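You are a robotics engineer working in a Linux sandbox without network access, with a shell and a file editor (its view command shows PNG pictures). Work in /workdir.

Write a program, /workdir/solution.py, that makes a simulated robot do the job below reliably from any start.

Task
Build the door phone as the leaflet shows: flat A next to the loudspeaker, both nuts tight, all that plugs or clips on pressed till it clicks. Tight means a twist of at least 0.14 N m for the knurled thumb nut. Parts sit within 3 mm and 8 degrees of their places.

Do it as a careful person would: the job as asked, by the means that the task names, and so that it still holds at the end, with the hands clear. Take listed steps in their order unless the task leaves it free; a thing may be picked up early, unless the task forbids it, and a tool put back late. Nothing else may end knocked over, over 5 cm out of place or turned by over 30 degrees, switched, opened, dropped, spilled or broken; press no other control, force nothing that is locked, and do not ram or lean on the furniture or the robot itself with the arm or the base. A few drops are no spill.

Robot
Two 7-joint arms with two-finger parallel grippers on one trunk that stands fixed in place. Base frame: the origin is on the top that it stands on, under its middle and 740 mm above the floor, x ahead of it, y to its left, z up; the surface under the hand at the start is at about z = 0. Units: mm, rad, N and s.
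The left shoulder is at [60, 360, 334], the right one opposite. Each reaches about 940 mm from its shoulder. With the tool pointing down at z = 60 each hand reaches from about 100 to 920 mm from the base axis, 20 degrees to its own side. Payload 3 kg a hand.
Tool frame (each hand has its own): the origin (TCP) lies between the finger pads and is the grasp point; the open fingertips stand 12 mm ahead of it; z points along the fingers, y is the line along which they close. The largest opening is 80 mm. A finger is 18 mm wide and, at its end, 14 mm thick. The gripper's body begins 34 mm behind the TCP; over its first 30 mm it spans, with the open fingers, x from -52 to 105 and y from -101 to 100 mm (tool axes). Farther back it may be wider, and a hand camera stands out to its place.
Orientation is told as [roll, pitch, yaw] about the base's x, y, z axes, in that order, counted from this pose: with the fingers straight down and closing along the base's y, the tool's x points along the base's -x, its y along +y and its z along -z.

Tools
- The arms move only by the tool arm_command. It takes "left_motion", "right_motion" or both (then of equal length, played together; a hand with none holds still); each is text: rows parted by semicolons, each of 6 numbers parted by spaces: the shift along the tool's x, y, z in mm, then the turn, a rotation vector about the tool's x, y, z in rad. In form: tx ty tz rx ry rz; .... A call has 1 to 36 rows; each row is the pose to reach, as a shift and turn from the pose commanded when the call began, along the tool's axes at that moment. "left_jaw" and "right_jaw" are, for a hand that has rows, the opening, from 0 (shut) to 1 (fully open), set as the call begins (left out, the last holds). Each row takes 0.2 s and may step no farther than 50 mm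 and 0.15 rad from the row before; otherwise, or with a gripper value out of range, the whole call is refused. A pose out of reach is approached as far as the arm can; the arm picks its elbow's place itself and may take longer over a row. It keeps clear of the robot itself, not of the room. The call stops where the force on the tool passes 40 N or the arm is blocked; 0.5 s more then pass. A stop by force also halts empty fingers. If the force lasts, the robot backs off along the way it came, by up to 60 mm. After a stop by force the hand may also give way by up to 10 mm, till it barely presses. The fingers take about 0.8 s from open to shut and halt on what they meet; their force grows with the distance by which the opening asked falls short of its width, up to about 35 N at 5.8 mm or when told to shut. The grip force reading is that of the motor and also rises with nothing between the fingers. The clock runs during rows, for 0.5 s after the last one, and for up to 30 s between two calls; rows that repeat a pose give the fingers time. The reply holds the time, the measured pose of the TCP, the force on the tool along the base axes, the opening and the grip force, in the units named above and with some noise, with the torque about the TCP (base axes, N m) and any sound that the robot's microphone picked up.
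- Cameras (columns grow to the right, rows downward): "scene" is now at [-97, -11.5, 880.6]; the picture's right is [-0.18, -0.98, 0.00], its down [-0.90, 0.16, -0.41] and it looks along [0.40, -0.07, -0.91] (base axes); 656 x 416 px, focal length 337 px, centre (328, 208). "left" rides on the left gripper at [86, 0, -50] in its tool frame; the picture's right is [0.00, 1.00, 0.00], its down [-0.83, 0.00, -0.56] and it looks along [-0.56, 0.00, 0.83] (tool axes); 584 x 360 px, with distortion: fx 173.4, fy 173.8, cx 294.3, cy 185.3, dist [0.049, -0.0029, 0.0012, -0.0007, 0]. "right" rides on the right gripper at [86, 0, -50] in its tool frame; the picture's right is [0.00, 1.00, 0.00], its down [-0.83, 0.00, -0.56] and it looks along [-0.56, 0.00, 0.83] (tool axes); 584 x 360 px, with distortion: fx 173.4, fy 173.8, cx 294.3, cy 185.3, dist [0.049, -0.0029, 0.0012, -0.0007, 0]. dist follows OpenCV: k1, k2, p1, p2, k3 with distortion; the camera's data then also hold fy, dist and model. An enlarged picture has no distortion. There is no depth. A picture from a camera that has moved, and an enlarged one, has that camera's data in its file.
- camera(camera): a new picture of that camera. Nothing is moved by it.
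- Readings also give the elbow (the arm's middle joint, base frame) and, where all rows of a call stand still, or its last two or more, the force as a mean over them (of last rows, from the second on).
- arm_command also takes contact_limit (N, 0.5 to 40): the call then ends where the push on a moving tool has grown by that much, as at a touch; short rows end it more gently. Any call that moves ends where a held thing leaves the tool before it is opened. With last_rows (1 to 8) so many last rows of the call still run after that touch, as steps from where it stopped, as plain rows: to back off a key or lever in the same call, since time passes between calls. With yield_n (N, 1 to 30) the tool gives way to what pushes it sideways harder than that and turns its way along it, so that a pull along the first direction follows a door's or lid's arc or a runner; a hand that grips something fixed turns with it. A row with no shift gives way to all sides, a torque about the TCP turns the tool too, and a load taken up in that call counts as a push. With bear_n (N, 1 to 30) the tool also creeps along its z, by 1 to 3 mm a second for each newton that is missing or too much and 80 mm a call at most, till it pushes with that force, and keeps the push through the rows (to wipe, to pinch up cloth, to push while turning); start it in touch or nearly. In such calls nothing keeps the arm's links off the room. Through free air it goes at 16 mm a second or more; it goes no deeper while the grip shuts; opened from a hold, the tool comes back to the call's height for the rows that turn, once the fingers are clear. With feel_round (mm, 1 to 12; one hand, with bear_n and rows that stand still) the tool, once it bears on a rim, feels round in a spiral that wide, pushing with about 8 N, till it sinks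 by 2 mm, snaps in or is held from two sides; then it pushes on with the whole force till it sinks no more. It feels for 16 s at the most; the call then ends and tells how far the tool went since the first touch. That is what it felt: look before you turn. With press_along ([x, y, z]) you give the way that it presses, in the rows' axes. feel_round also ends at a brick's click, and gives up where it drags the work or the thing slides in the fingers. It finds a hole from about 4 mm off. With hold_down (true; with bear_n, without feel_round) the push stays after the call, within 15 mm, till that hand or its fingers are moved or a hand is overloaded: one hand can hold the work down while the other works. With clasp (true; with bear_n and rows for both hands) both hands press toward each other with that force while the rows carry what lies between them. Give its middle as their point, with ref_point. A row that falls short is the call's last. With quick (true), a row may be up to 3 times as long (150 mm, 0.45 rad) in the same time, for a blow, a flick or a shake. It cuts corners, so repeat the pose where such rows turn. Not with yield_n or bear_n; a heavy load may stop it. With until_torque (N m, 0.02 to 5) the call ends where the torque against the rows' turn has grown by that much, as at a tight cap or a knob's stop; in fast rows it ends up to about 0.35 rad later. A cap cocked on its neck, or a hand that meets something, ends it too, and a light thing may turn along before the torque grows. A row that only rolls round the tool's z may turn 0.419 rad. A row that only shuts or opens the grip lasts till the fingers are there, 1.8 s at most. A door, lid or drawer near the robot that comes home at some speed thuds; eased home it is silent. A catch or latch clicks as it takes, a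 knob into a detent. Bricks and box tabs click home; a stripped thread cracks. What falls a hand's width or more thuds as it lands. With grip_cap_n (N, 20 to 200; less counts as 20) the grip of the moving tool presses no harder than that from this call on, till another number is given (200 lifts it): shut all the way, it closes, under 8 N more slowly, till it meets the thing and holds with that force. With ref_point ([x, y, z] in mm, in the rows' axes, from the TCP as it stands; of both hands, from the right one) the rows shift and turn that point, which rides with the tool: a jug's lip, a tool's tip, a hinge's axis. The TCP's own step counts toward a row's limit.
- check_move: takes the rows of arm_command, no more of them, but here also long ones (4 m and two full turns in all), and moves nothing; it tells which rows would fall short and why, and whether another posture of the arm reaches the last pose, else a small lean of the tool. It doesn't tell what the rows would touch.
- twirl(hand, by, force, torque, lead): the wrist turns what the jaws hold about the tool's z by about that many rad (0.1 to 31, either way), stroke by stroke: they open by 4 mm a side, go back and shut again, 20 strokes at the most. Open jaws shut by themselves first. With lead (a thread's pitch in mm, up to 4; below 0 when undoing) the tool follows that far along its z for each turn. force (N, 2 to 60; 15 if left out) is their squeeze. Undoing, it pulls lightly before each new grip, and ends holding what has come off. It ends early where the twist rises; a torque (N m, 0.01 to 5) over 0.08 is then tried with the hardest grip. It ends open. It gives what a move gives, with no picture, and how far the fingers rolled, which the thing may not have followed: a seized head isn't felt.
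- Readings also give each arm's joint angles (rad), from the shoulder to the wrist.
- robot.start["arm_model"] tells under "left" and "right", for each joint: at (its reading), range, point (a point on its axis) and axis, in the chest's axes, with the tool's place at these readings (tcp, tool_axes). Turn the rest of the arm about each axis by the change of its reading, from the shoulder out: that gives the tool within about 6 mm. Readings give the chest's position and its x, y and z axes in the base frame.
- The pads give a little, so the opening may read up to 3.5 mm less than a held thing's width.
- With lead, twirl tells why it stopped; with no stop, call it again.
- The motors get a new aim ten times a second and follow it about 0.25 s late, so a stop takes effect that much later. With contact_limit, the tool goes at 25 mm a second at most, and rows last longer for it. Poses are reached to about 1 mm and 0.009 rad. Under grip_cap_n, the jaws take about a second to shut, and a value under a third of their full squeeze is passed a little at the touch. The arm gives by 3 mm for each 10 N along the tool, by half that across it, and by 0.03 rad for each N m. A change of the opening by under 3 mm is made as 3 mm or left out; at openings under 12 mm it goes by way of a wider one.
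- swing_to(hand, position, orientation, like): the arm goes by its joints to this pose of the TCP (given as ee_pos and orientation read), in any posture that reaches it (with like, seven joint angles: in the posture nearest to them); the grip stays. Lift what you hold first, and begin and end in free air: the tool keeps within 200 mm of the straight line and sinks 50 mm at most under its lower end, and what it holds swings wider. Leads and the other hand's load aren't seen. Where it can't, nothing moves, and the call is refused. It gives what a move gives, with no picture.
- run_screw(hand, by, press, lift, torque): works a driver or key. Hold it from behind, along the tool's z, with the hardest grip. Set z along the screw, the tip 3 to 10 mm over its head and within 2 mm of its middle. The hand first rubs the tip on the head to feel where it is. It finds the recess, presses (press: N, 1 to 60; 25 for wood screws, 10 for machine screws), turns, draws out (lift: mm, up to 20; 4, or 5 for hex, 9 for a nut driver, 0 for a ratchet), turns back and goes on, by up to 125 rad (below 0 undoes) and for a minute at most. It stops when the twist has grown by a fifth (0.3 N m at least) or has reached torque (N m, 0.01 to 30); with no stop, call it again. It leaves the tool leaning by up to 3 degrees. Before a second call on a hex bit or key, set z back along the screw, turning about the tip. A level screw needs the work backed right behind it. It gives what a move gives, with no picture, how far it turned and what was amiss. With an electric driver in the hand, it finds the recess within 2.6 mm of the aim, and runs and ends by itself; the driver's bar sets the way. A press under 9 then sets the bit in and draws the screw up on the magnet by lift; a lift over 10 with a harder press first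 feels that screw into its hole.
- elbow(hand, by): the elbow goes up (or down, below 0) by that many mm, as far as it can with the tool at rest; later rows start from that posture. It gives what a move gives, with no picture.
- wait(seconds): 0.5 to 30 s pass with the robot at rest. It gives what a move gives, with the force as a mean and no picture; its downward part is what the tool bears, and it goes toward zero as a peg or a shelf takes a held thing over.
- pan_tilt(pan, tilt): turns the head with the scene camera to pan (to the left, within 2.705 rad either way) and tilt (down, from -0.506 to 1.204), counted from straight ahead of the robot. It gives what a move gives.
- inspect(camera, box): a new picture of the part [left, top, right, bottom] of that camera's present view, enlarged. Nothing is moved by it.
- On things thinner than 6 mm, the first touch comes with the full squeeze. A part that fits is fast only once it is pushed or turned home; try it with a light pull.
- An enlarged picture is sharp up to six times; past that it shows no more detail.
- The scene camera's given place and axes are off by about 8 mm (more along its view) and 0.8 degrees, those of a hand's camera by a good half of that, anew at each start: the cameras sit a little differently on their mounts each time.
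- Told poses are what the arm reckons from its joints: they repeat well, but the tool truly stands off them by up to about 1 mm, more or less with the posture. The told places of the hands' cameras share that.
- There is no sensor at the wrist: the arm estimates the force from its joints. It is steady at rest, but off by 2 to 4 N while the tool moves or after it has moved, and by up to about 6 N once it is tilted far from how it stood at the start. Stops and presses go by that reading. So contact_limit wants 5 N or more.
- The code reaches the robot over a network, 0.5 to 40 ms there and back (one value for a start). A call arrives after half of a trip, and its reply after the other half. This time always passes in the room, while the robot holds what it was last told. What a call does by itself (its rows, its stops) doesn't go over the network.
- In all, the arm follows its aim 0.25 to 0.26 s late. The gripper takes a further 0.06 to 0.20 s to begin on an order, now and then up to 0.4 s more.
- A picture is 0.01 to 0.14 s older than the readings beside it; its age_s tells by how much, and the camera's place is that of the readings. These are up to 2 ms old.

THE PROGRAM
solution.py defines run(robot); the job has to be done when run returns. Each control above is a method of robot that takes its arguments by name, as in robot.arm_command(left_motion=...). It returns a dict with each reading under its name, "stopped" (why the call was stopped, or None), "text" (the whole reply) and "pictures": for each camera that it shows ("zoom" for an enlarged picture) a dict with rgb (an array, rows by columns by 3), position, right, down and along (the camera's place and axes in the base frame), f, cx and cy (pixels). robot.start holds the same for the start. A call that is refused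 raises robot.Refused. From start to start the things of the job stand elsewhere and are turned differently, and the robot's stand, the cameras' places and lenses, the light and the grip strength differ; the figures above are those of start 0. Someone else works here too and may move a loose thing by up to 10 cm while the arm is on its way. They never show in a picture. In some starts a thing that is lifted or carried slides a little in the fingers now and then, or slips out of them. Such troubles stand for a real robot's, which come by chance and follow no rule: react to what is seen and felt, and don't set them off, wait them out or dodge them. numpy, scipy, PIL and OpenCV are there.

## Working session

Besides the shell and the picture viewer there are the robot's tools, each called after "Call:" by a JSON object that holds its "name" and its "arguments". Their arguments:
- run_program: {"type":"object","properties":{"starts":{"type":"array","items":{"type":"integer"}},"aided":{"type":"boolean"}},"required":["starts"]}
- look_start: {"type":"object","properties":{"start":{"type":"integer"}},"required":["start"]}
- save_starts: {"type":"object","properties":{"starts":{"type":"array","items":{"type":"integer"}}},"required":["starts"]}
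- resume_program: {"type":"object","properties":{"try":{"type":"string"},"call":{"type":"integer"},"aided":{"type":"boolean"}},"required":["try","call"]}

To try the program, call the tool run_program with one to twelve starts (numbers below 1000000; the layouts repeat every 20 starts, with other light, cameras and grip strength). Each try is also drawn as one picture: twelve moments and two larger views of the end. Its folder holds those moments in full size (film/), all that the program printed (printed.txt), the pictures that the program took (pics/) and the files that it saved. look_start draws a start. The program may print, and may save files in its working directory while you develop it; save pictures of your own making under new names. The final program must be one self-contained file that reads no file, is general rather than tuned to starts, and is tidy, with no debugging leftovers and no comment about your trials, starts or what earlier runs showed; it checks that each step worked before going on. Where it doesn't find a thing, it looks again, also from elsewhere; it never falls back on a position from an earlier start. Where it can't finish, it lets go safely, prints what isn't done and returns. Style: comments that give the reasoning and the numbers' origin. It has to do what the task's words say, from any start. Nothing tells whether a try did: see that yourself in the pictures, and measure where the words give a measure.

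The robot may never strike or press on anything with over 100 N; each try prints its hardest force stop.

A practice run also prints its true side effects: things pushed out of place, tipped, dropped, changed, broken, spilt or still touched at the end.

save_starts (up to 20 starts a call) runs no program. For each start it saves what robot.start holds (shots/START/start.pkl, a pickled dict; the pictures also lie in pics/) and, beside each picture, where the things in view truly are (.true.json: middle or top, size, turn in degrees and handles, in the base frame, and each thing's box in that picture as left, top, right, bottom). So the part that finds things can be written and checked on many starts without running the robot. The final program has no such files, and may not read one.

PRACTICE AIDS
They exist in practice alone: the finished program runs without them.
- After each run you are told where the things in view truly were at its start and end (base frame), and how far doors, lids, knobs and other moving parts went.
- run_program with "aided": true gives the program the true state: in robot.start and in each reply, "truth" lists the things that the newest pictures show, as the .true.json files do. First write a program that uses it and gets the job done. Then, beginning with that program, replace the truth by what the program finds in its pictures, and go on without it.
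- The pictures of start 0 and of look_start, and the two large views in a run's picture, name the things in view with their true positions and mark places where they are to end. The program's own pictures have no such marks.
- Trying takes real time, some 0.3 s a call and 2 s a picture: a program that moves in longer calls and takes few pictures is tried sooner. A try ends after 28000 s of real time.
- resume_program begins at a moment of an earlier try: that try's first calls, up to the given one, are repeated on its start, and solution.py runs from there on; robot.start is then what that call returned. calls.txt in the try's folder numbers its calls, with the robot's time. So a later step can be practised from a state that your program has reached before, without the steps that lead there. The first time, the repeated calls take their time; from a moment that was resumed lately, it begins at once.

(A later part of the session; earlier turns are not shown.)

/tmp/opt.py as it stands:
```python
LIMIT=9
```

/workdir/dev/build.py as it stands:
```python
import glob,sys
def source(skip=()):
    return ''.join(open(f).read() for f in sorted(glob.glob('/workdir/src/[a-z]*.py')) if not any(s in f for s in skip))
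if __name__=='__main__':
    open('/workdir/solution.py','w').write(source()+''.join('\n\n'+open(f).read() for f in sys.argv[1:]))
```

```bash
cd /workdir && cat src/i_plan.py
```

```text
# ---------------------------------------------------------------------------
# Planning: how to take a part so that it can go where it belongs
# ---------------------------------------------------------------------------

SPINS = np.array([pose(axes=axes) for axes in about(2, np.arange(24) * np.pi / 12)])
STEEPEST = np.radians(50)  # lean of the hand; beyond it the gripper's body comes down on the table
LEAST_GAP = 1.2  # mm; the arm and the pictures are good to about 1 mm together
LET_GO = 4.0  # mm by which the jaws open to let go; smaller changes aren't made exactly
NO_WAY = np.inf, None


@functools.lru_cache(maxsize=None)
def holds(kind):
    """The ways to hold a part, as arrays: the tool in the part's frame, the width, and how poor the hold is.

    A round part's holds may be spun about its axis; they are listed once.
    """
    tools, widths, costs = [], [], []
    sides, depths = np.array(list(itertools.product((0, -3, 3, -6, 6, -8, 8, -10, 10, -11.5, 11.5),
                                                    (6, 7, 8, 8.5, 9.5, 11, 12.5, 14.5, 17, 24)))).T
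    for number, ((frame, size, is_round), axis) in enumerate(kind.grips):
        half, by_wall = np.divide(size, 2), is_round and axis == 1
        # A round wall needs 2.5 mm of pad on either side of the line that it touches.
        half[0] = 2.5 if by_wall else half[0]
        face = np.array(list(itertools.product(*([0] if k == axis else np.arange(0.25 - extent, extent, 0.5)
                                                 for k, extent in enumerate(half)))))
        if is_round and not by_wall:
            face = face[np.hypot(face[:, 0], face[:, 1]) < half[0]]
        for closing in np.eye(3)[axis] * ([[1]] if by_wall and not kind.symmetry else [[1], [-1]]):
            for angle in np.arange(1 if is_round and not by_wall else 24) * np.pi / 12:
                axes = frame_along(turn(closing * angle) @ np.eye(3)[axis - 1], closing)
                x, _, z = (face @ axes).T
                tips = z.min() + depths
                touched = (np.abs(x - sides[:, None]) < 9) & (z < tips[:, None]) & (z > tips[:, None] - 18)
                area = touched.sum(1) / 4
                if by_wall:
                    lines = touched.reshape(len(tips), 10, -1).sum(2) / 2
                    area = np.where(lines.min(1) >= 3, 7 * lines.mean(1), 0)
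                for k in np.flatnonzero(area >= 40):
                    tools.append(frame @ pose(axes @ [sides[k], 0, tips[k] - FINGERTIP], axes))
                    widths.append(size[axis])
                    costs.append(3 * shortfall(area[k], 100 if by_wall else 160) + 0.04 * abs(sides[k]) + 0.15 * number)
    tools, widths, costs = np.array(tools), np.array(widths, float), np.array(costs)
    # The fingers may touch nothing of the part but the faces that they take.
    own, deeper = Blocks(kind.blocks), tools @ pose(EZ)
    free = ((own.gap(placed_balls(deeper, finger_balls(widths + 1)), 2) > 0.4)
            & (own.gap(placed_balls(deeper, GRIPPER_BODY), 2) > 1))
    return tools[free], widths[free], costs[free]


def lean(tools):
    return np.arccos(np.clip(-tools[..., 2, 2], -1, 1))


def spins(kind):
    return SPINS if kind.symmetry == 0 else SPINS[:1]


def spun_toward(kind, frame, direction):
    """A round part's frame, spun so that its x comes nearest to that direction."""
    x, y, _ = direction @ frame[:3, :3]
    return frame @ pose(axes=about(2, np.arctan2(y, x))) if kind.symmetry == 0 else frame


def cheapest(costs, finish, patience=400, floor=0.1):
    """The best (total, result) of finish(k) -> (more cost, result), tried in the order of the costs.

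    floor is about the least that finish adds.
    """
    best = NO_WAY
    for k in np.argsort(costs)[:patience]:
        if costs[k] >= best[0] - floor:
            break
        more, result = finish(k)
        best = min(best, (costs[k] + more, result), key=lambda option: option[0])
    return best


def remembered(method):
    """Keeps a planner's answers, for poses that agree to a few millimetres and degrees."""
    @functools.wraps(method)
    def lookup(self, *arguments):
        key = (method, *(tuple(np.round(a[:3] * [9, 9, 9, 0.07] + 0.13).ravel()) if isinstance(a, np.ndarray) else a
                         for a in arguments))
        if key not in self.answers:
            self.answers[key] = method(self, *arguments)
        return self.answers[key]
    return lookup


@dataclass
class Pick:
    """A way to take a part. tool and hold are the hand's pose in the part's frame, before and after the jaws shut.

    spin is the turn of a round part's frame about its axis that they go with.
    """

    hand: str
    spin: np.ndarray
    tool: np.ndarray
    hold: np.ndarray
    width: float
    opening: float


class Planner:
    """Weighs the ways to get one part to one seat. A cost of 1 is a noticeable drawback."""

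    def __init__(self, rig, part, seat):
        self.rig, self.scene, self.part, self.kind, self.seat = rig, rig.scene, part, part.kind, seat
        self.room = Blocks(self.scene.blocks(without=part))
        self.answers = {}

    @remembered
    def reach(self, hand, tool):
        """The cost of swinging to above a pose and coming down to it."""
        above, joints = self.rig.posture(hand, raised(tool, SWING_HEIGHT), self.room)
        if above == np.inf:
            return above
        below, lower = self.rig.posture(hand, tool, self.room, joints)
        return 0.3 * above + 0.7 * below if below < np.inf and abs(lower[6] - joints[6]) < 1.2 else np.inf

    def crowding(self, tools, openings, least=LEAST_GAP):
        """The cost of how near the gripper comes to things, for many poses at once."""
        gaps = self.room.gap(placed_balls(tools, GRIPPER_BODY), 10) - 2
        for opening in openings:
            near = gaps >= least
            if near.any():
                fingers = finger_balls(np.broadcast_to(opening, len(tools))[near])
                gaps[near] = np.minimum(gaps[near], self.room.gap(placed_balls(tools[near], fingers), 5))
        return np.where(gaps >= least, 1.5 * shortfall(gaps, 4.5), np.inf)

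    def placing(self, hand, hold, width, frames, costs=0.0):
        """(cost, frame) of the best of these frames to put the part in."""
        tools = frames @ hold
        costs = costs + np.where(lean(tools) < STEEPEST, 3 * lean(tools) ** 2, np.inf)
        upright = np.isfinite(costs)
        if upright.any():
            # The margin is there for the error of a grip; a hold that has been measured needs less.
            least = LEAST_GAP / 3 if hold is self.part.hold else LEAST_GAP
            costs[upright] += self.crowding(tools[upright], (width, width + LET_GO), least)
        return cheapest(costs, lambda k: (self.reach(hand, tools[k]), frames[k]), 60)

    def seating(self, hand, hold, width):
        # A nut is turned about the tool's own axis.
        if self.kind is NUT and (lean(hold) > 0.06 or np.hypot(*hold[:2, 3]) > 1.5):
            return NO_WAY
        return self.placing(hand, hold, width, self.scene.seat_frame(self.seat) @ spins(self.kind))

    def free_places(self):
        """Frames in which the part lies flat on the board, and costs for little room and odd attitudes."""
        frames, costs = [], []
        loose = Blocks([b for b in self.scene.blocks(without=self.part)[1:] if b[1][:2] != BOARD_SIZE])
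        for (number, up), yaw in itertools.product(rests_of(self.kind), np.arange(8) * np.pi / 4):
            flat = grounded(self.kind, turn(EZ * yaw) @ shortest_turn(up, EZ))
            # Best is the turn that it has in the phone; a part that lies is best taken with its top away from the robot.
            askew = angle_between(flat[:3, 1 if up[2] else 2], EY)
            for x, y in itertools.product(np.arange(-300, 301, 30), (-62, 30, 70, 100, 130)):
                frames.append(self.scene.chassis @ shifted(flat, [x, y, 0]))
                costs.append(3 * (number > 0) + 0.6 * askew + abs(x) / 400)
        frames, corners = np.array(frames), as_balls(self.kind.shape.points[::len(self.kind.shape.points) // 40])
        outlines = placed_balls(frames, corners)
        gaps = loose.gap(outlines)
        gaps[~self.scene.level(outlines[..., :3]).all(1) | (gaps < 6)] = -np.inf
        # Where it lies now it has just proved awkward.
        stays = np.linalg.norm(frames[:, :2, 3] - self.part.frame[:2, 3], axis=1) < 40
        costs = costs + 3 * shortfall(gaps, 45) + stays
        return frames[np.isfinite(costs)], costs[np.isfinite(costs)]

    def setting_down(self, hand, hold, width):
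        frames, costs = self.free_places
        frames = frames @ inverse(spun_toward(self.kind, np.eye(4), -hold[:3, 2]))
        best = np.argsort(costs + 3 * lean(frames @ hold) ** 2 + 99 * (lean(frames @ hold) > STEEPEST))[:150]
        return self.placing(hand, hold, width, frames[best], costs[best])

    @functools.lru_cache(maxsize=2)
    def seatable(self, hand):
        """Straight holds that this hand can seat the part with: tools, widths and costs."""
        tools, widths, costs = holds(self.kind)
        straight = np.flatnonzero((lean(tools) < 0.1) & (np.abs(tools[:, :2, 3]).max(1) < 7))
        costs = np.array([costs[k] + self.seating(hand, tools[k], widths[k])[0] for k in straight])
        good, turns = straight[np.isfinite(costs)], spins(self.kind)[::3]
        return ((turns[:, None] @ tools[good]).reshape(-1, 4, 4), np.tile(widths[good], len(turns)),
                np.tile(costs[np.isfinite(costs)], len(turns)))

    @remembered
    def meeting(self, giver, offset):
        """(cost, the giver's pose) for a hand-over; offset is the taker's pose in the giver's frame."""
        # Both hands come from above and from their own sides, as far as the angle between them lets them.
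        apart = unit(EZ - offset[:3, 2])
        below = unit(EZ + offset[:3, 2] + 0.01 * unit(np.cross(apart, EX + 0.3 * EY)))
        own, across = frame_along(below, apart), frame_along(-EZ, -HANDS[giver] * EY)
        options = [(0.8 * np.abs(turns).sum() + z / 200, pose(place(self.scene.chassis, [x, 30, z]),
                    turn(EZ * turns[0]) @ turn(EY * turns[1]) @ turn(EX * turns[2]) @ across @ own.T))
                   for turns in itertools.product((0, -0.5, 0.5), (0, -0.5, 0.5, -1.2, 1.2), (0, -0.3, 0.3))
                   for x in (-90, 0, 90) for z in (150, 240)]
        return cheapest(np.array([cost for cost, _ in options]),
                        lambda k: (self.pair_cost(giver, options[k][1], options[k][1] @ offset), options[k][1]), 90, 1.0)

    def pair_cost(self, giver, giving, taking):
        tools = np.array([giving, backed_off(giving, HOVER), taking, backed_off(taking, HOVER)])
        if self.room.gap(placed_balls(tools, GRIPPER_BODY)).min() < 30:
            return np.inf
        first, joints = self.rig.posture(giver, giving, self.room)
        if first == np.inf:
            return first
        # The grippers are checked against each other more finely; here only the arm behind the giver counts.
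        arm = body_gaps(giver, joints)[0][0][:-len(GRIPPER_BODY) - 2]
        return first + max(best_posture(OTHER[giver], tool, self.room, arm)[0] for tool in tools[2:])

    def takers(self, giver, hold, width):
        """The other hand's holds that leave the giver room: costs, picks, and the taker's poses in the giver's frame."""
        taker, least = OTHER[giver], 1.0 if hold is self.part.hold else 2.0
        tools, widths, costs = self.seatable(taker)
        offsets, gaps = inverse(hold) @ tools, np.full(len(tools), np.inf)
        fingers = Blocks(finger_blocks(width) + finger_blocks(width + 2 * LET_GO))
        # Fingers against fingers, the taker's body against the giver's fingers, and all of it against the giver's body.
        for gap in (lambda k: fingers.gap(placed_balls(offsets[k], finger_balls(widths[k])), 6),
                    lambda k: fingers.gap(placed_balls(offsets[k], finger_balls(widths[k] + 10)), 6),
                    lambda k: fingers.gap(placed_balls(offsets[k], GRIPPER_BODY)) - 8,
                    lambda k: ball_gap(placed_balls(offsets[k], finger_balls(widths[k] + 10)[:, ::8]), GRIPPER_BODY) - 8,
                    lambda k: ball_gap(placed_balls(offsets[k], GRIPPER_BODY), GRIPPER_BODY) - 8):
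            left = np.flatnonzero(gaps >= least)
            if len(left):
                gaps[left] = np.minimum(gaps[left], gap(left))
        picks = [Pick(taker, np.eye(4), tool, tool, width, width + 10) for tool, width in zip(tools, widths)]
        return costs + np.where(gaps >= least, 2 * shortfall(gaps, 5), np.inf), picks, offsets

    def handing(self, giver, hold, width):
        """(cost, the giver's pose) for passing the part to the other hand."""
        costs, _, offsets = self.takers(giver, hold, width)
        return cheapest(costs, lambda k: self.meeting(giver, offsets[k]), 10, 2.2)

    def taking(self, giver, hold, width, giving):
        """(cost, the other hand's pick) with the giver at that pose."""
        costs, picks, offsets = self.takers(giver, hold, width)
        return cheapest(costs, lambda k: (self.pair_cost(giver, giving, giving @ offsets[k]), picks[k]), 40)

    def picks(self):
        """Every way to take the part where it lies, the arms aside: costs and (hold's number, spin, tool, opening)."""
        kind, frame = self.kind, self.part.frame
        tools, widths, costs = holds(kind)
        # Spun so that a round part that lies has holds that close level.
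        up = EZ if abs(frame[2, 2]) < 0.99 else self.scene.chassis[:3, 0]
        turns = inverse(frame) @ spun_toward(kind, frame, up) @ spins(kind)
        spin, index = np.nonzero(lean(frame @ turns[:, None] @ tools) < STEEPEST)
        frames, widths = frame @ turns[spin], widths[index]
        costs = costs[index] + 2 * lean(frames @ tools[index]) ** 2
        all_costs, options = [], []
        # The jaws square a part that they meet 5 degrees askew, which may gain room beside the leaflet.
        for roll, spare, drawback in ((0, 12, 0), (0, 7, 0.3), (0, 4.5, 0.9), (-0.09, 9, 1), (0.09, 9, 1)):
            rolled, openings = tools[index] @ pose(axes=turn(EX * roll)), np.minimum(widths + spare, FULL_OPENING)
            for batch in np.array_split(np.arange(len(index)), len(index) // 400 + 1):
                if len(batch):
                    crowding = self.crowding(frames[batch] @ rolled[batch], (openings[batch], widths[batch]))
                    for k, cost in zip(batch[np.isfinite(crowding)], crowding[np.isfinite(crowding)]):
                        all_costs.append(costs[k] + cost + drawback)
                        options.append((index[k], turns[spin[k]], rolled[k], openings[k]))
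        return np.array(all_costs), options

    @remembered
    def onward(self, way, hand, index):
        """The cost of going on in that way with one of the listed holds."""
        tools, widths, _ = holds(self.kind)
        return way(hand, tools[index], widths[index])[0]

    def pick(self, only_to_move=False):
        """The best pick: one that can be seated at once, else one to hand over, else one to put it elsewhere."""
        self.room = Blocks(self.scene.blocks(without=self.part))
        costs, options = self.picks()
        if not options:
            return None
        listed, widths, _ = holds(self.kind)
        tools = self.part.frame @ np.array([spin @ tool for _, spin, tool, _ in options])
        for failed in self.scene.failed:
            costs += 1.5 * (np.abs((tools - failed)[:, :3] * [30, 30, 30, 1]).max((1, 2)) < 6)
        # A hand that is there already saves a swing, the more so if it needn't turn.
        near = {hand: np.linalg.norm(self.rig.tool(hand)[:3, 3] - self.part.middle) < 220 for hand in HANDS}
        turns = {hand: np.linalg.norm(tools[:, :3, :3] - self.rig.tool(hand)[:3, :3], axis=(1, 2)) for hand in HANDS}
        costs = np.concatenate([costs + (0.15 * turns[hand] if near[hand] else 0.6) for hand in HANDS])
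        best = NO_WAY
        ways = (self.seating, 0, 0.2), (self.handing, 1, 3.5), (self.setting_down, 8, 0.6)
        for way, extra, floor in ways[2 * only_to_move:]:
            def finish(k):
                hand, (index, spin, tool, opening) = list(HANDS)[k // len(options)], options[k % len(options)]
                # Holds from above are seated, holds from the side or from below handed over.
                if way == (self.seating if lean(listed[index]) > STEEPEST else self.handing):
                    return NO_WAY
                cost = self.reach(hand, tools[k % len(options)])
                cost += self.onward(way, hand, index) if cost < np.inf else 0
                return cost, Pick(hand, spin, tool, listed[index], widths[index], opening)
            if best[0] > extra + floor:
                best = min(best, cheapest(costs + extra, finish, len(costs), floor), key=lambda option: option[0])
        return best[1]
```

```bash
cd /workdir && cat src/k_handle.py src/l_job.py
```

```text
# ---------------------------------------------------------------------------
# Handling: taking, handing over, setting down and seating a part
# ---------------------------------------------------------------------------

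LIGHT_PUSH, FIRM_PUSH = 12.0, 33.0  # N; push fits take up to 25 N, and the arm stops by itself at 40 N


def differs(one, other, shift, angle):
    step = step_between(one, other)
    return np.linalg.norm(step[:3]) > shift or np.linalg.norm(step[3:]) > angle


def close_on(rig, part, pick):
    """From the standoff, feel the way to the part and grip it."""
    hand, target = pick.hand, part.frame @ pick.spin @ pick.tool
    rig.move(hand, backed_off(target, STANDOFF - 5))
    free = rig.force(hand)
    if rig.feel(hand, target):
        rig.ease_off(hand, free, target[:3, 2], 0.6)
    if not differs(rig.tool(hand), target, 3, 0.05):
        rig.grip(hand, 0)
        # The pads give by a good millimetre.
        if abs(rig.opening(hand) + 1.2 - pick.width) < 2.5:
            found = inverse(part.frame @ pick.spin) @ rig.tool(hand)
            part.hand, part.width, part.hold = hand, pick.width, pose(found[:3, 3], pick.hold[:3, :3])
            rig.held = part
            return
        rig.grip(hand, pick.opening)
    rig.scene.failed.append(target)
    rig.slide(hand, backed_off(rig.tool(hand), STANDOFF))
    raise Trouble(f"the {hand} hand didn't get hold of the {part.kind.name}")


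def take(rig, planner, only_to_move=False):
    """Pick a part up. It is looked at from above and again just before the grip, as it may be moved at any time."""
    scene, part, looked = rig.scene, planner.part, False
    for _ in range(5):
        pick = planner.pick(only_to_move)
        if pick is None:
            raise Cramped(f"there is no way to take the {part.kind.name} where it lies")
        hand, planned = pick.hand, part.frame
        target = planned @ pick.spin @ pick.tool
        close = looked and not differs(rig.tool(hand), backed_off(target, HOVER), 80, 0.4)
        if close:
            rig.move(hand, backed_off(target, STANDOFF), opening=pick.opening)
        else:
            rig.travel(hand, backed_off(target, HOVER))
        if not look_at(rig, hand, part, afresh=not close):
            scene.lose(part)
            raise Trouble(f"the {part.kind.name} isn't where it was")
        looked = True
        if close and not differs(planned, part.frame, 2.5, 0.12):
            close_on(rig, part, pick)
            scene.loose.remove(part)
            # Straight up out of a nest first.
            rig.slide(hand, shifted(rig.tool(hand), (NEST_HEIGHT + 4) * EZ), 6)
            rig.slide(hand, backed_off(rig.tool(hand), STANDOFF))
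            look_in_hand(rig)
            return
    raise Trouble(f"the {part.kind.name} looks different each time")


def let_go(rig):
    part, rig.held = rig.held, None
    part.frame = rig.tool(part.hand) @ inverse(part.hold)
    rig.scene.loose.append(part)
    rig.grip(part.hand, part.width + LET_GO)
    rig.slide(part.hand, backed_off(rig.tool(part.hand), STANDOFF), 12)


def set_down(rig, frame):
    part = rig.held
    target = frame @ part.hold
    rig.travel(part.hand, shifted(target, 35 * EZ))
    free = rig.force(part.hand)
    if rig.feel(part.hand, shifted(target, -1.5 * EZ)):
        rig.ease_off(part.hand, free, -EZ)
    let_go(rig)


def hand_over(rig, planner, giving):
    part, giver = rig.held, rig.held.hand
    rig.travel(giver, giving)
    look_in_hand(rig)
    cost, pick = planner.taking(giver, part.hold, part.width, rig.tool(giver))
    if cost == np.inf:
        return
    taker, shape = pick.hand, part.kind.shape
    rig.travel(taker, backed_off(part.frame @ pick.tool, HOVER), other=rig.joints(giver))
    look_in_hand(rig)
    rig.move(taker, backed_off(part.frame @ pick.tool, STANDOFF), opening=pick.opening)
    # The two arms disagree by up to 2 mm, so the taker goes by its own camera.
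    view = rig.view(taker, part.middle, shape.radius + 14)
    view.explain(view.screens)
    starts = [part.frame, best_placings(shape, view, [part.frame], grid_shifts(4, 0.5, view.frame[:3, :3]), 1, 0.4)[0][1]]
    fit = max((fit_edges(shape, start, [view], leeway(start, np.eye(3), [1.0] * 3, [0.03] * 3)) for start in starts),
              key=lambda fit: fit.found)
    part.frame = fit.frame if fit.found > 0.4 else part.frame
    opening = part.width + 2 * LET_GO
    try:
        close_on(rig, part, pick)
    except Trouble:
        rig.slide(taker, backed_off(rig.tool(taker), STANDOFF))
        raise
    rig.grip(giver, opening)
    rig.move(giver, backed_off(rig.tool(giver), HOVER), 15)
    look_in_hand(rig)


def line_up(rig, planner, seated):
    """Bring the held part over its seat. Returns the tool's pose with the part at home, or None if its hold is no good."""
    scene, part = rig.scene, rig.held
    hand, kind, planned = part.hand, part.kind, part.hold
    spin = inverse(scene.seat_frame(planner.seat)) @ seated

    def over(height):
        return shifted(scene.seat_frame(planner.seat) @ spin @ part.hold, height * EZ)

    # The cover would hide the whole chassis from the camera, so it waits beside it.
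    aside = 85 * scene.chassis[:3, 1] * (kind is COVER)
    high = shifted(over(kind.entry + 30), aside)
    if differs(rig.tool(hand), high, 60, 0.3):
        rig.travel(hand, high)
    else:
        rig.move(hand, high)
    look_in_hand(rig)
    if differs(planned, part.hold, 1.5, 0.05):
        return None
    view = rig.view(hand, place(scene.chassis, [*planner.seat[:2], planner.seat[2] + 10]), 40 + kind.shape.radius / 2)
    view.screens.append((kind.shape, part.frame))
    measure_chassis(rig, view)
    rig.move(hand, over(kind.entry + 30))
    if rig.feel(hand, over(kind.entry + 8)):
        raise Trouble(f"something is in the way of the {kind.name}")
    # Part and socket in one picture: what the camera and the arm are off by cancels out.
    view = rig.view(hand, place(rig.tool(hand) @ inverse(part.hold), [0, 0, 3]), kind.shape.radius + 22)
    measure_hold(rig, view)
    if kind is not COVER:
        measure_chassis(rig, view)
    return over(0)


def insert(rig, home):
    """Lower the held part into its seat with a light push; tells whether it went in."""
    hand, kind = rig.held.hand, rig.held.kind
    free = rig.force(hand)

    def is_in():
        # Heights in the hand are good to about 1 mm.
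        return rig.tool(hand)[2, 3] - home[2, 3] < kind.catch + 1.4

    # The joints stick by up to 0.7 mm; each stage makes up for what the last one missed.
    for height in (kind.entry + 4, kind.entry + 1, -1.5):
        if rig.feel(hand, shifted(home, height * EZ)):
            break
    if not is_in():
        rig.press(hand, free, LIGHT_PUSH, home)
    if not is_in():
        rig.ease_off(hand, free, -EZ)
        rig.rows(hand, np.zeros((4, 6)), bear_n=LIGHT_PUSH, feel_round=2.5, press_along=(-rig.tool(hand)[2, :3]).tolist())
    went_in = is_in()
    if went_in and kind is not NUT:
        rig.press(hand, free, FIRM_PUSH if kind.clicks else LIGHT_PUSH, home)
    rig.ease_off(hand, free, -EZ)
    return went_in


def press_home(rig, kind, seat):
    """Press on a part with the fingertips, if it slid in the grip before it clicked."""
    scene = rig.scene
    # The hood has no lid, so the fingers stand on its side walls.
    x, opening = (-18, 48) if kind is HOOD else (0, 0)
    top = scene.seat_frame(seat) @ pose([x, 0, kind.shape.corners[:, 2].max() + FINGERTIP], DOWN)
    room = Blocks(scene.blocks())
    _, hand, home = min(((rig.posture(hand, yawed(top, yaw), room)[0], hand, yawed(top, yaw))
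                         for hand in HANDS for yaw in (0, np.pi)), key=lambda option: option[0])
    rig.travel(hand, shifted(home, 30 * EZ))
    rig.grip(hand, opening)
    free = rig.force(hand)
    rig.feel(hand, shifted(home, -EZ))
    rig.press(hand, free, FIRM_PUSH, home)
    rig.ease_off(hand, free, -EZ)
    rig.slide(hand, shifted(home, STANDOFF * EZ))
    return hand


def tighten(rig, hand, seat):
    """Run a nut down that sits on its stud, and tighten it."""
    # The fingertips stay 2 mm above the lens, which stands 6 mm above the cover: they hold the nut's top 7 mm.
    centre = place(rig.scene.seat_frame(seat), [0, 0, 8 + FINGERTIP])
    for _ in range(4):
        reply = rig.call("twirl", hand=hand, by=20, force=30, torque=0.2, lead=1)
        print(reply["text"][-300:])
        rig.move(hand, pose(centre + 2 * EZ, rig.tool(hand)[:3, :3]), 6)
        if "twist" in reply["text"]:
            break
    rig.move(hand, pose(centre, rig.tool(hand)[:3, :3]), 6)
    rig.grip(hand, 0)
    for k in range(4):
        print(rig.rows(hand, [[0, 0, 0, 0, 0, 0.1], [0, 0, 0, 0, 0, 0.2], *[[0, 0, 0, 0, 0, 0.2]] * 3])[hand + "_torque"], rig.joints(hand))
    rig.grip(hand, 20 + 2 * LET_GO)
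    print(rig.rows(hand, np.zeros((3, 6)))[hand + "_torque"])
    rig.slide(hand, backed_off(rig.tool(hand), STANDOFF), 12)


def sits_right(rig, hand, part, seat):
    """Look whether the part that the hand has just left is in its seat; its frame is brought up to date."""
    scene, kind, before = rig.scene, part.kind, rig.scene.seated
    view = rig.view(hand, place(scene.seat_frame(seat), kind.shape.middle), min(kind.shape.radius + 28, 110))
    scene.seated += ((kind, seat),)
    try:
        measure_chassis(rig, view)
    finally:
        scene.seated = before
    home = spun_toward(kind, scene.seat_frame(seat), view.eye - part.middle)
    if kind is not COVER:
        view.screens.append((assembly(before), scene.chassis))
    fit = fit_edges(kind.shape, home, [view], leeway(home, np.eye(3), [1.5] * 3, [0.05] * 3))
    part.frame, part.score = righted(kind, fit.frame, view), fit.found
    return fit.found > 0.4 and not differs(home, part.frame, 2.2, 0.09)


def seat_part(rig, planner, seated):
    """Put the held part in its seat, make it fast and check it. It stays in the hand if it has to be taken otherwise."""
    scene, part, seat = rig.scene, rig.held, planner.seat
    hand, kind = part.hand, part.kind
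    home = line_up(rig, planner, seated)
    if home is None:
        return
    clicks = rig.clicks
    if not insert(rig, home):
        rig.slide(hand, shifted(home, (kind.entry + 20) * EZ), 12)
        look_in_hand(rig)
        raise Trouble(f"the {kind.name} didn't go in")
    if kind is NUT:
        rig.held = None
        scene.loose.append(part)
        part.frame = scene.seat_frame(seat)
        tighten(rig, hand, seat)
    else:
        let_go(rig)
    if kind.clicks and rig.clicks == clicks:
        hand = press_home(rig, kind, seat)
    if not sits_right(rig, hand, part, seat):
        raise Trouble(f"the {kind.name} doesn't sit right")
    if kind.clicks and rig.clicks == clicks:
        raise Trouble(f"the {kind.name} didn't click")
    scene.loose.remove(part)
    scene.seated += ((kind, seat),)


# ---------------------------------------------------------------------------
# The job
# ---------------------------------------------------------------------------

STEPS = [(kind, seat) for kind in KINDS for seat in kind.seats]
ATTEMPTS = 10  # for each step


def missing_kinds(rig):
    """One entry for each part whose whereabouts aren't known."""
    kinds = [kind for kind, _ in STEPS[len(rig.scene.seated):]]
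    for part in rig.scene.loose + [rig.held] * bool(rig.held):
        kinds.remove(part.kind)
    return kinds


def survey(rig, views, anywhere=False):
    scene = rig.scene
    scene.loose += search(scene, views, missing_kinds(rig), place(scene.chassis, [0, 23, 0]), (200, 540), scene.loose,
                          anywhere)


def get_ready(rig):
    """Find the bench, calibrate both hands' cameras and find the parts."""
    for hand in HANDS:
        rig.park(hand)
    find_bench(rig)
    sightings, views = [], []
    for hand in HANDS:
        calibrate(rig, hand, sightings)
        views.append(survey_view(rig, hand))
        measure_leaflet(rig, hand)
    survey(rig, views)


def hunt(rig, kind):
    """Look for a part: where it was lost, then all over the bench, each time from somewhere else."""
    scene = rig.scene
    if scene.lost_at is not None:
        spot, scene.lost_at = np.r_[scene.lost_at[:2], scene.level(scene.lost_at)], None
        view = watch(rig, spot, 300, 140)
        scene.loose += search(scene, [view], missing_kinds(rig), spot, (130, 130), scene.loose)
    for offset, anywhere in (((0, 0), False), ((-70, 60), True), ((60, -60), True)):
        if any(part.kind is kind for part in scene.loose):
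            return
        survey(rig, [survey_view(rig, hand, offset) for hand in HANDS], anywhere)
    if not any(part.kind is kind for part in scene.loose):
        raise Trouble(f"the {kind.name} can't be found")


def carry_on(rig, planner, only_to_move=False):
    """Do the next thing with the held part: seat it, else hand it over, else put it where it is easier to take."""
    part = rig.held
    hold = part.hand, part.hold, part.width
    if not only_to_move:
        cost, seated = planner.seating(*hold)
        if cost < np.inf:
            return seat_part(rig, planner, seated)
        cost, giving = planner.handing(*hold)
        if cost < np.inf:
            return hand_over(rig, planner, giving)
    cost, frame = planner.setting_down(*hold)
    if cost == np.inf:
        raise Trouble(f"there is no place to put the {part.kind.name}")
    set_down(rig, frame)


def build_in(rig, kind, seat):
    """One step of the leaflet, tried again from whatever state a mishap has left."""
    scene, troubles = rig.scene, 0
    for _ in range(4 * ATTEMPTS):
        try:
            if rig.held:
                carry_on(rig, Planner(rig, rig.held, seat))
            elif any(part.kind is kind for part in scene.loose):
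                # The part that was handled last is the last in the list.
                part = [part for part in scene.loose if part.kind is kind][-1]
                take(rig, Planner(rig, part, seat))
            else:
                hunt(rig, kind)
        except Trouble as trouble:
            print(f"{kind.name}: {trouble}")
            troubles += 1
        if (kind, seat) in scene.seated:
            return
        if troubles == ATTEMPTS:
            break
    raise Trouble(f"gave up on the {kind.name}")


def clear_hands(rig):
    if rig.held:
        carry_on(rig, Planner(rig, rig.held, rig.held.kind.seats[0]), only_to_move=True)
    for hand in sorted(HANDS, key=lambda hand: rig.tool(hand)[2, 3]):
        rig.park(hand)


def run(robot):
    rig = Rig(robot, Scene())
    try:
        get_ready(rig)
        for kind, seat in STEPS:
            build_in(rig, kind, seat)
    except Trouble as trouble:
        print(f"Stopped: {trouble}.")
    try:
        clear_hands(rig)
    except Trouble as trouble:
        print(f"The hands aren't clear: {trouble}.")
    left = [kind.name for kind, _ in STEPS[len(rig.scene.seated):]]
    print("Not built in: " + ", ".join(left) + "." if left else "The door phone is built.")
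```

```bash
cd /workdir && cat dev/log.py dev/lib.py dev/mk.sh; ls dev; ls runs | tail -8
```

```text
# dev wrapper: logs, records views, saves states for resume
import pickle,time,traceback
np.set_printoptions(precision=2,suppress=True,linewidth=170)
class G: n=0; views=[]; states={}; truth=[]; t0=time.time(); depth=0; rig=None; picture=None
RESUME=globals().get('RESUME'); LIMIT=globals().get('LIMIT',99)
def say(*a): print('%4d %4.0f'%(G.n,G.rig.reading['time_s']),'  '*G.depth+' '.join(str(x) for x in a),flush=True)
_call=Rig.call
def _c(self,name,**a):
    G.n+=1
    try: r=_call(self,name,**a)
    except Trouble as t:
        say('REFUSED',str(t)[:150],{k:np.round(x,2) if not isinstance(x,str) else x[:30] for k,x in a.items()},'from',self.joints(a.get('hand','left'))); raise
    if name=='inspect': G.picture=r['pictures']['zoom']; G.truth=r.get('truth') or []
    extra=[l for l in r['text'].split('\n') if not l.startswith(('left_','right_','chest','head ','time','stops so')) and 'joints allow' not in l and name!='inspect']
    if extra:
        h=a.get('hand') or ('left' if 'left_motion' in a else 'right')
        say('>',name[:5],h[0],self.tool(h)[:3,3].round(1),'F',self.force(h),' / '.join(extra).replace('the force on the tool changed by as much as was asked; the commanded pose now lies on the row\'s line','TOUCH')[:260])
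    return r
Rig.call=_c
_view=Rig.view
def _v(self,camera,point,half):
    v=_view(self,camera,point,half); P=dict(G.picture); P['rgb']=cv2.imencode('.jpg',P['rgb'],[1,97])[1]
    G.views.append(dict(n=G.n,camera=camera,point=point,half=half,picture=P,frame=v.frame,truth=G.truth,reading={k:x for k,x in self.reading.items() if k not in('pictures','text','truth')},state=state(self)))
    return v
Rig.view=_v
def pp(p): return None if p is None else dict(p.__dict__,kind=KINDS.index(p.kind))
def state(rig):
    s=rig.scene
    return dict(chassis=s.chassis,leaflet=s.leaflet,loose=[pp(p) for p in s.loose],seated=[(KINDS.index(k),x) for k,x in s.seated],held=pp(rig.held),corr=dict(rig.corrections),lost_at=s.lost_at,failed=list(s.failed))
def restore(rig,d):
    s=rig.scene; P=lambda p:None if p is None else Part(**dict(p,kind=KINDS[p['kind']]))
    s.chassis,s.leaflet,s.loose,s.seated,rig.held,rig.corrections=d['chassis'],d['leaflet'],[P(p) for p in d['loose']],tuple((KINDS[k],x) for k,x in d['seated']),P(d['held']),d['corr']
    s.lost_at,s.failed=d['lost_at'],d['failed']
def terr(p):
    n={'name plate A':'red','name plate B':'yellow','name plate C':'teal'}.get(p.kind.name,p.kind.name); c=[t for t in G.truth if n in t['name']]
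    if not c: return ''
    t=min(c,key=lambda t:np.linalg.norm(p.middle-t['centre'])); yaw=np.degrees(np.arctan2(p.frame[1,0],p.frame[0,0]))
    return 'err%s tilt %d/%d'%((p.middle-t['centre']).round(1),np.degrees(np.arccos(np.clip(p.frame[2,2],-1,1))),t['tilt'])+(' yaw %d/%d'%(yaw,t['yaw']) if p.kind.symmetry else '')
def wrap(name,after=None,before=None):
    f=globals()[name]
    def g(*a,**k):
        x=before(*a,**k) if before else None
        r=f(*a,**k)
        if after: after(r,x,*a,**k)
        return r
    globals()[name]=g
def mark(rig,*a,**k): G.states[G.n]=state(rig)
wrap('look_at',lambda r,x,rig,hand,part,afresh:say('look',hand[0],afresh,r,'%.2f'%part.score,part.middle.round(1),'moved %.1f'%np.linalg.norm(part.middle-x),terr(part)),lambda rig,hand,part,afresh:part.middle)
wrap('measure_hold',lambda r,x,rig,view:say('hold %.2f'%rig.held.score,'change',step_between(inverse(x),inverse(rig.held.hold)),terr(rig.held)),lambda rig,view:rig.held.hold)
wrap('measure_chassis',lambda r,x,rig,view:say('chassis',rig.scene.chassis[:3,3],'change',step_between(x,rig.scene.chassis)[:3],'%.2f/%d'%(G.fit.found,G.fit.length)),lambda rig,view:rig.scene.chassis)
wrap('track',lambda r,x,*a,**k:setattr(G,'fit',r))
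wrap('close_on',lambda r,x,rig,part,pick:say('gripped',pick.hand[0],'w%.1f/%d'%(rig.opening(pick.hand),pick.width),'open +%.1f'%(pick.opening-pick.width),'lean %d/%d'%(np.degrees(lean(rig.tool(pick.hand))),np.degrees(lean(pick.hold))),pick.hold[:3,3]))
wrap('insert',lambda r,x,rig,home:say('inserted',r,(rig.tool(rig.held.hand)-home)[:3,3],'F',rig.force(rig.held.hand)))
wrap('sits_right',lambda r,x,rig,hand,part,seat:say('SITS',r,'%.2f'%part.score,place(inverse(rig.scene.seat_frame(seat)),part.frame[:3,3]),terr(part)))
wrap('survey',lambda r,x,rig,*a:say('survey: missing',[k.name for k in missing_kinds(rig)],'low',[(p.kind.name,round(float(p.score),2)) for p in rig.scene.loose if p.score<.5]))
for _n in ('take','carry_on','hunt'): wrap(_n,None,mark)
for _n in ('take','set_down','hand_over','seat_part','hunt','press_home'): wrap(_n,None,lambda rig,*a,_n=_n,**k:say('==',_n,a[0].kind.name if a and hasattr(a[0],'kind') else '','(%ds)'%(time.time()-G.t0)))
_press=Rig.press
def _p(self,hand,free,force,home):
    _press(self,hand,free,force,home); say('pressed',force,'F',self.force(hand)-free,'left %.1f'%(self.tool(hand)[2,3]-home[2,3]))
Rig.press=_p
_build=build_in
def build_in(rig,kind,seat):
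    if (kind,seat) in rig.scene.seated: return
    if len(rig.scene.seated)>=LIMIT: raise Trouble('limit')
    _build(rig,kind,seat)
_init=Rig.__init__; _ready=get_ready
def _i(self,robot,scene):
    G.rig=self
    if not RESUME: return _init(self,robot,scene)
    D=pickle.load(open('/workdir/runs/%s/log.pkl'%RESUME[0],'rb')); G.n=RESUME[1]
    self.robot,self.scene,self.reading,self.held,self.clicks=robot,scene,robot.start,None,0
    self.lenses,self.told_mounts=D['lenses'],D['told']; restore(self,D['states'][RESUME[1]])
Rig.__init__=_i
def get_ready(rig):
    if not RESUME: _ready(rig)
_run=run
def run(robot):
    try: _run(robot)
    finally:
        pickle.dump(dict(views=G.views,states=G.states,lenses=G.rig.lenses,told=G.rig.told_mounts),open('log.pkl','wb')); say('end (%ds)'%(time.time()-G.t0))
import sys,pickle,glob,time; sys.path.insert(0,'/workdir/dev')
import build
exec(build.source(),globals())
def told(p):
    U,_,V=np.linalg.svd(np.c_[p['right'],p['down'],p['along']]); return pose(p['position'],U@V)
def tool_of(r,h): return pose(r[h+'_ee_pos'],Rotation.from_euler('xyz',r[h+'_orientation']).as_matrix()@DOWN)
def draw(view,items,s=2,g=1.4):
    im=cv2.resize(np.clip(255*(view.rgb[...,::-1]/255)**(1/g),0,255).astype(np.uint8),None,fx=s,fy=s,interpolation=cv2.INTER_CUBIC)
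    for shape,frame in items:
        i=shape.visible_edges(place(inverse(frame),view.eye)); P=place(frame,shape.points[i]); P=P[view.clear(P)]
        for u,v in (view.project(P)+.5)*s-.5: cv2.circle(im,(int(u*16),int(v*16)),8,(255,0,255),-1,cv2.LINE_AA,4)
    return im
def sheet(ims,cols,w=584,out='/workdir/v/a.png',rot=True):
    ims=[cv2.resize(i[::-1,::-1] if rot else i,(w,int(w*i.shape[0]/i.shape[1]) if i.shape[0]==i.shape[1] else int(w*360/584)),interpolation=cv2.INTER_AREA) for i in ims]
    while len(ims)%cols: ims.append(ims[0]*0)
    cv2.imwrite(out,np.vstack([np.hstack(ims[k:k+cols]) for k in range(0,len(ims),cols)]))
YAW=lambda d: turn(EZ*np.radians(d))
SURVEYS={int(f.split('start')[1].split('/')[0]):f for f in glob.glob('/workdir/runs/00[78]_start*/survey.pkl')}
np.set_printoptions(precision=2,suppress=True,linewidth=170)
def load(run):
    D=pickle.load(open('/workdir/runs/%s/log.pkl'%run,'rb')); D['by']={v['n']:v for v in D['views']}; return D
def view_of(v):
    P=dict(v['picture']); P['rgb']=cv2.imdecode(P['rgb'],1); w=View(P,v['frame']); r=v['reading']
    if v['camera'] in HANDS:
        t=tool_of(r,v['camera']); w.screens=[(finger_shape(r[h+'_gripper_width']),tool_of(r,h)) for h in HANDS if np.linalg.norm(tool_of(r,h)[:3,3]-t[:3,3])<150]
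    return w
def part_of(p): return None if p is None else Part(**dict(p,kind=KINDS[p['kind']]))
def scene_of(d):
    s=Scene(); s.chassis,s.leaflet,s.loose,s.seated=d['chassis'],d['leaflet'],[part_of(p) for p in d['loose']],tuple((KINDS[k],x) for k,x in d['seated']); s.failed=d['failed']; return s
class FakeRig(Rig):
    def __init__(self,d,reading):
        self.scene=scene_of(d); self.reading=reading; self.held=part_of(d['held']); self.corrections=d['corr']
# mk.sh [LIMIT] [RUN CALL]: build solution.py with the dev wrapper
cd /workdir; echo "LIMIT=${1:-99}" > /tmp/opt.py; [ -n "$2" ] && echo "RESUME=('$2',$3)" >> /tmp/opt.py
python3 dev/build.py /tmp/opt.py dev/log.py $EXTRA && python3 -m pyflakes solution.py 2>/dev/null | head; wc -l solution.py
__pycache__
base0.py
both.sh
build.py
cols.pkl
crops.py
d_cal.py
d_ch2.py
d_chassis.py
d_cover.py
d_leaf.py
d_nests.py
d_parts.py
d_sw.py
dims.py
ed.py
found0.pkl
found1.pkl
found10.pkl
found12.pkl
found13.pkl
found16.pkl
found17.pkl
found2.pkl
found21.pkl
found23.pkl
found28.pkl
found3.pkl
found32.pkl
found37.pkl
found5.pkl
found8.pkl
kin.py
layouts.py
lib.py
log.py
mk.sh
mont.py
mounts.pkl
plans.sh
prep.py
prep_old.py
rec.py
rect.py
rows0.pkl
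rows21.pkl
set0.pkl
set1.pkl
set10.pkl
set12.pkl
set13.pkl
set16.pkl
set17.pkl
set2.pkl
set21.pkl
set23.pkl
set28.pkl
set3.pkl
set32.pkl
set37.pkl
set5.pkl
set8.pkl
show_set.py
snap.sh
st_rows.py
t_cal.py
t_cal2.py
t_col.py
t_find.py
t_hand.py
t_plan.py
t_prof.py
t_r.py
t_scene.py
t_search.py
t_why.py
x1.py
x2.py
x3.py
x4.py
x_data.py
x_survey.py
xb.py
023_start32
023_start37
024_start30
024_start37
025_start0
025_start7
026_start0
026_start7
```

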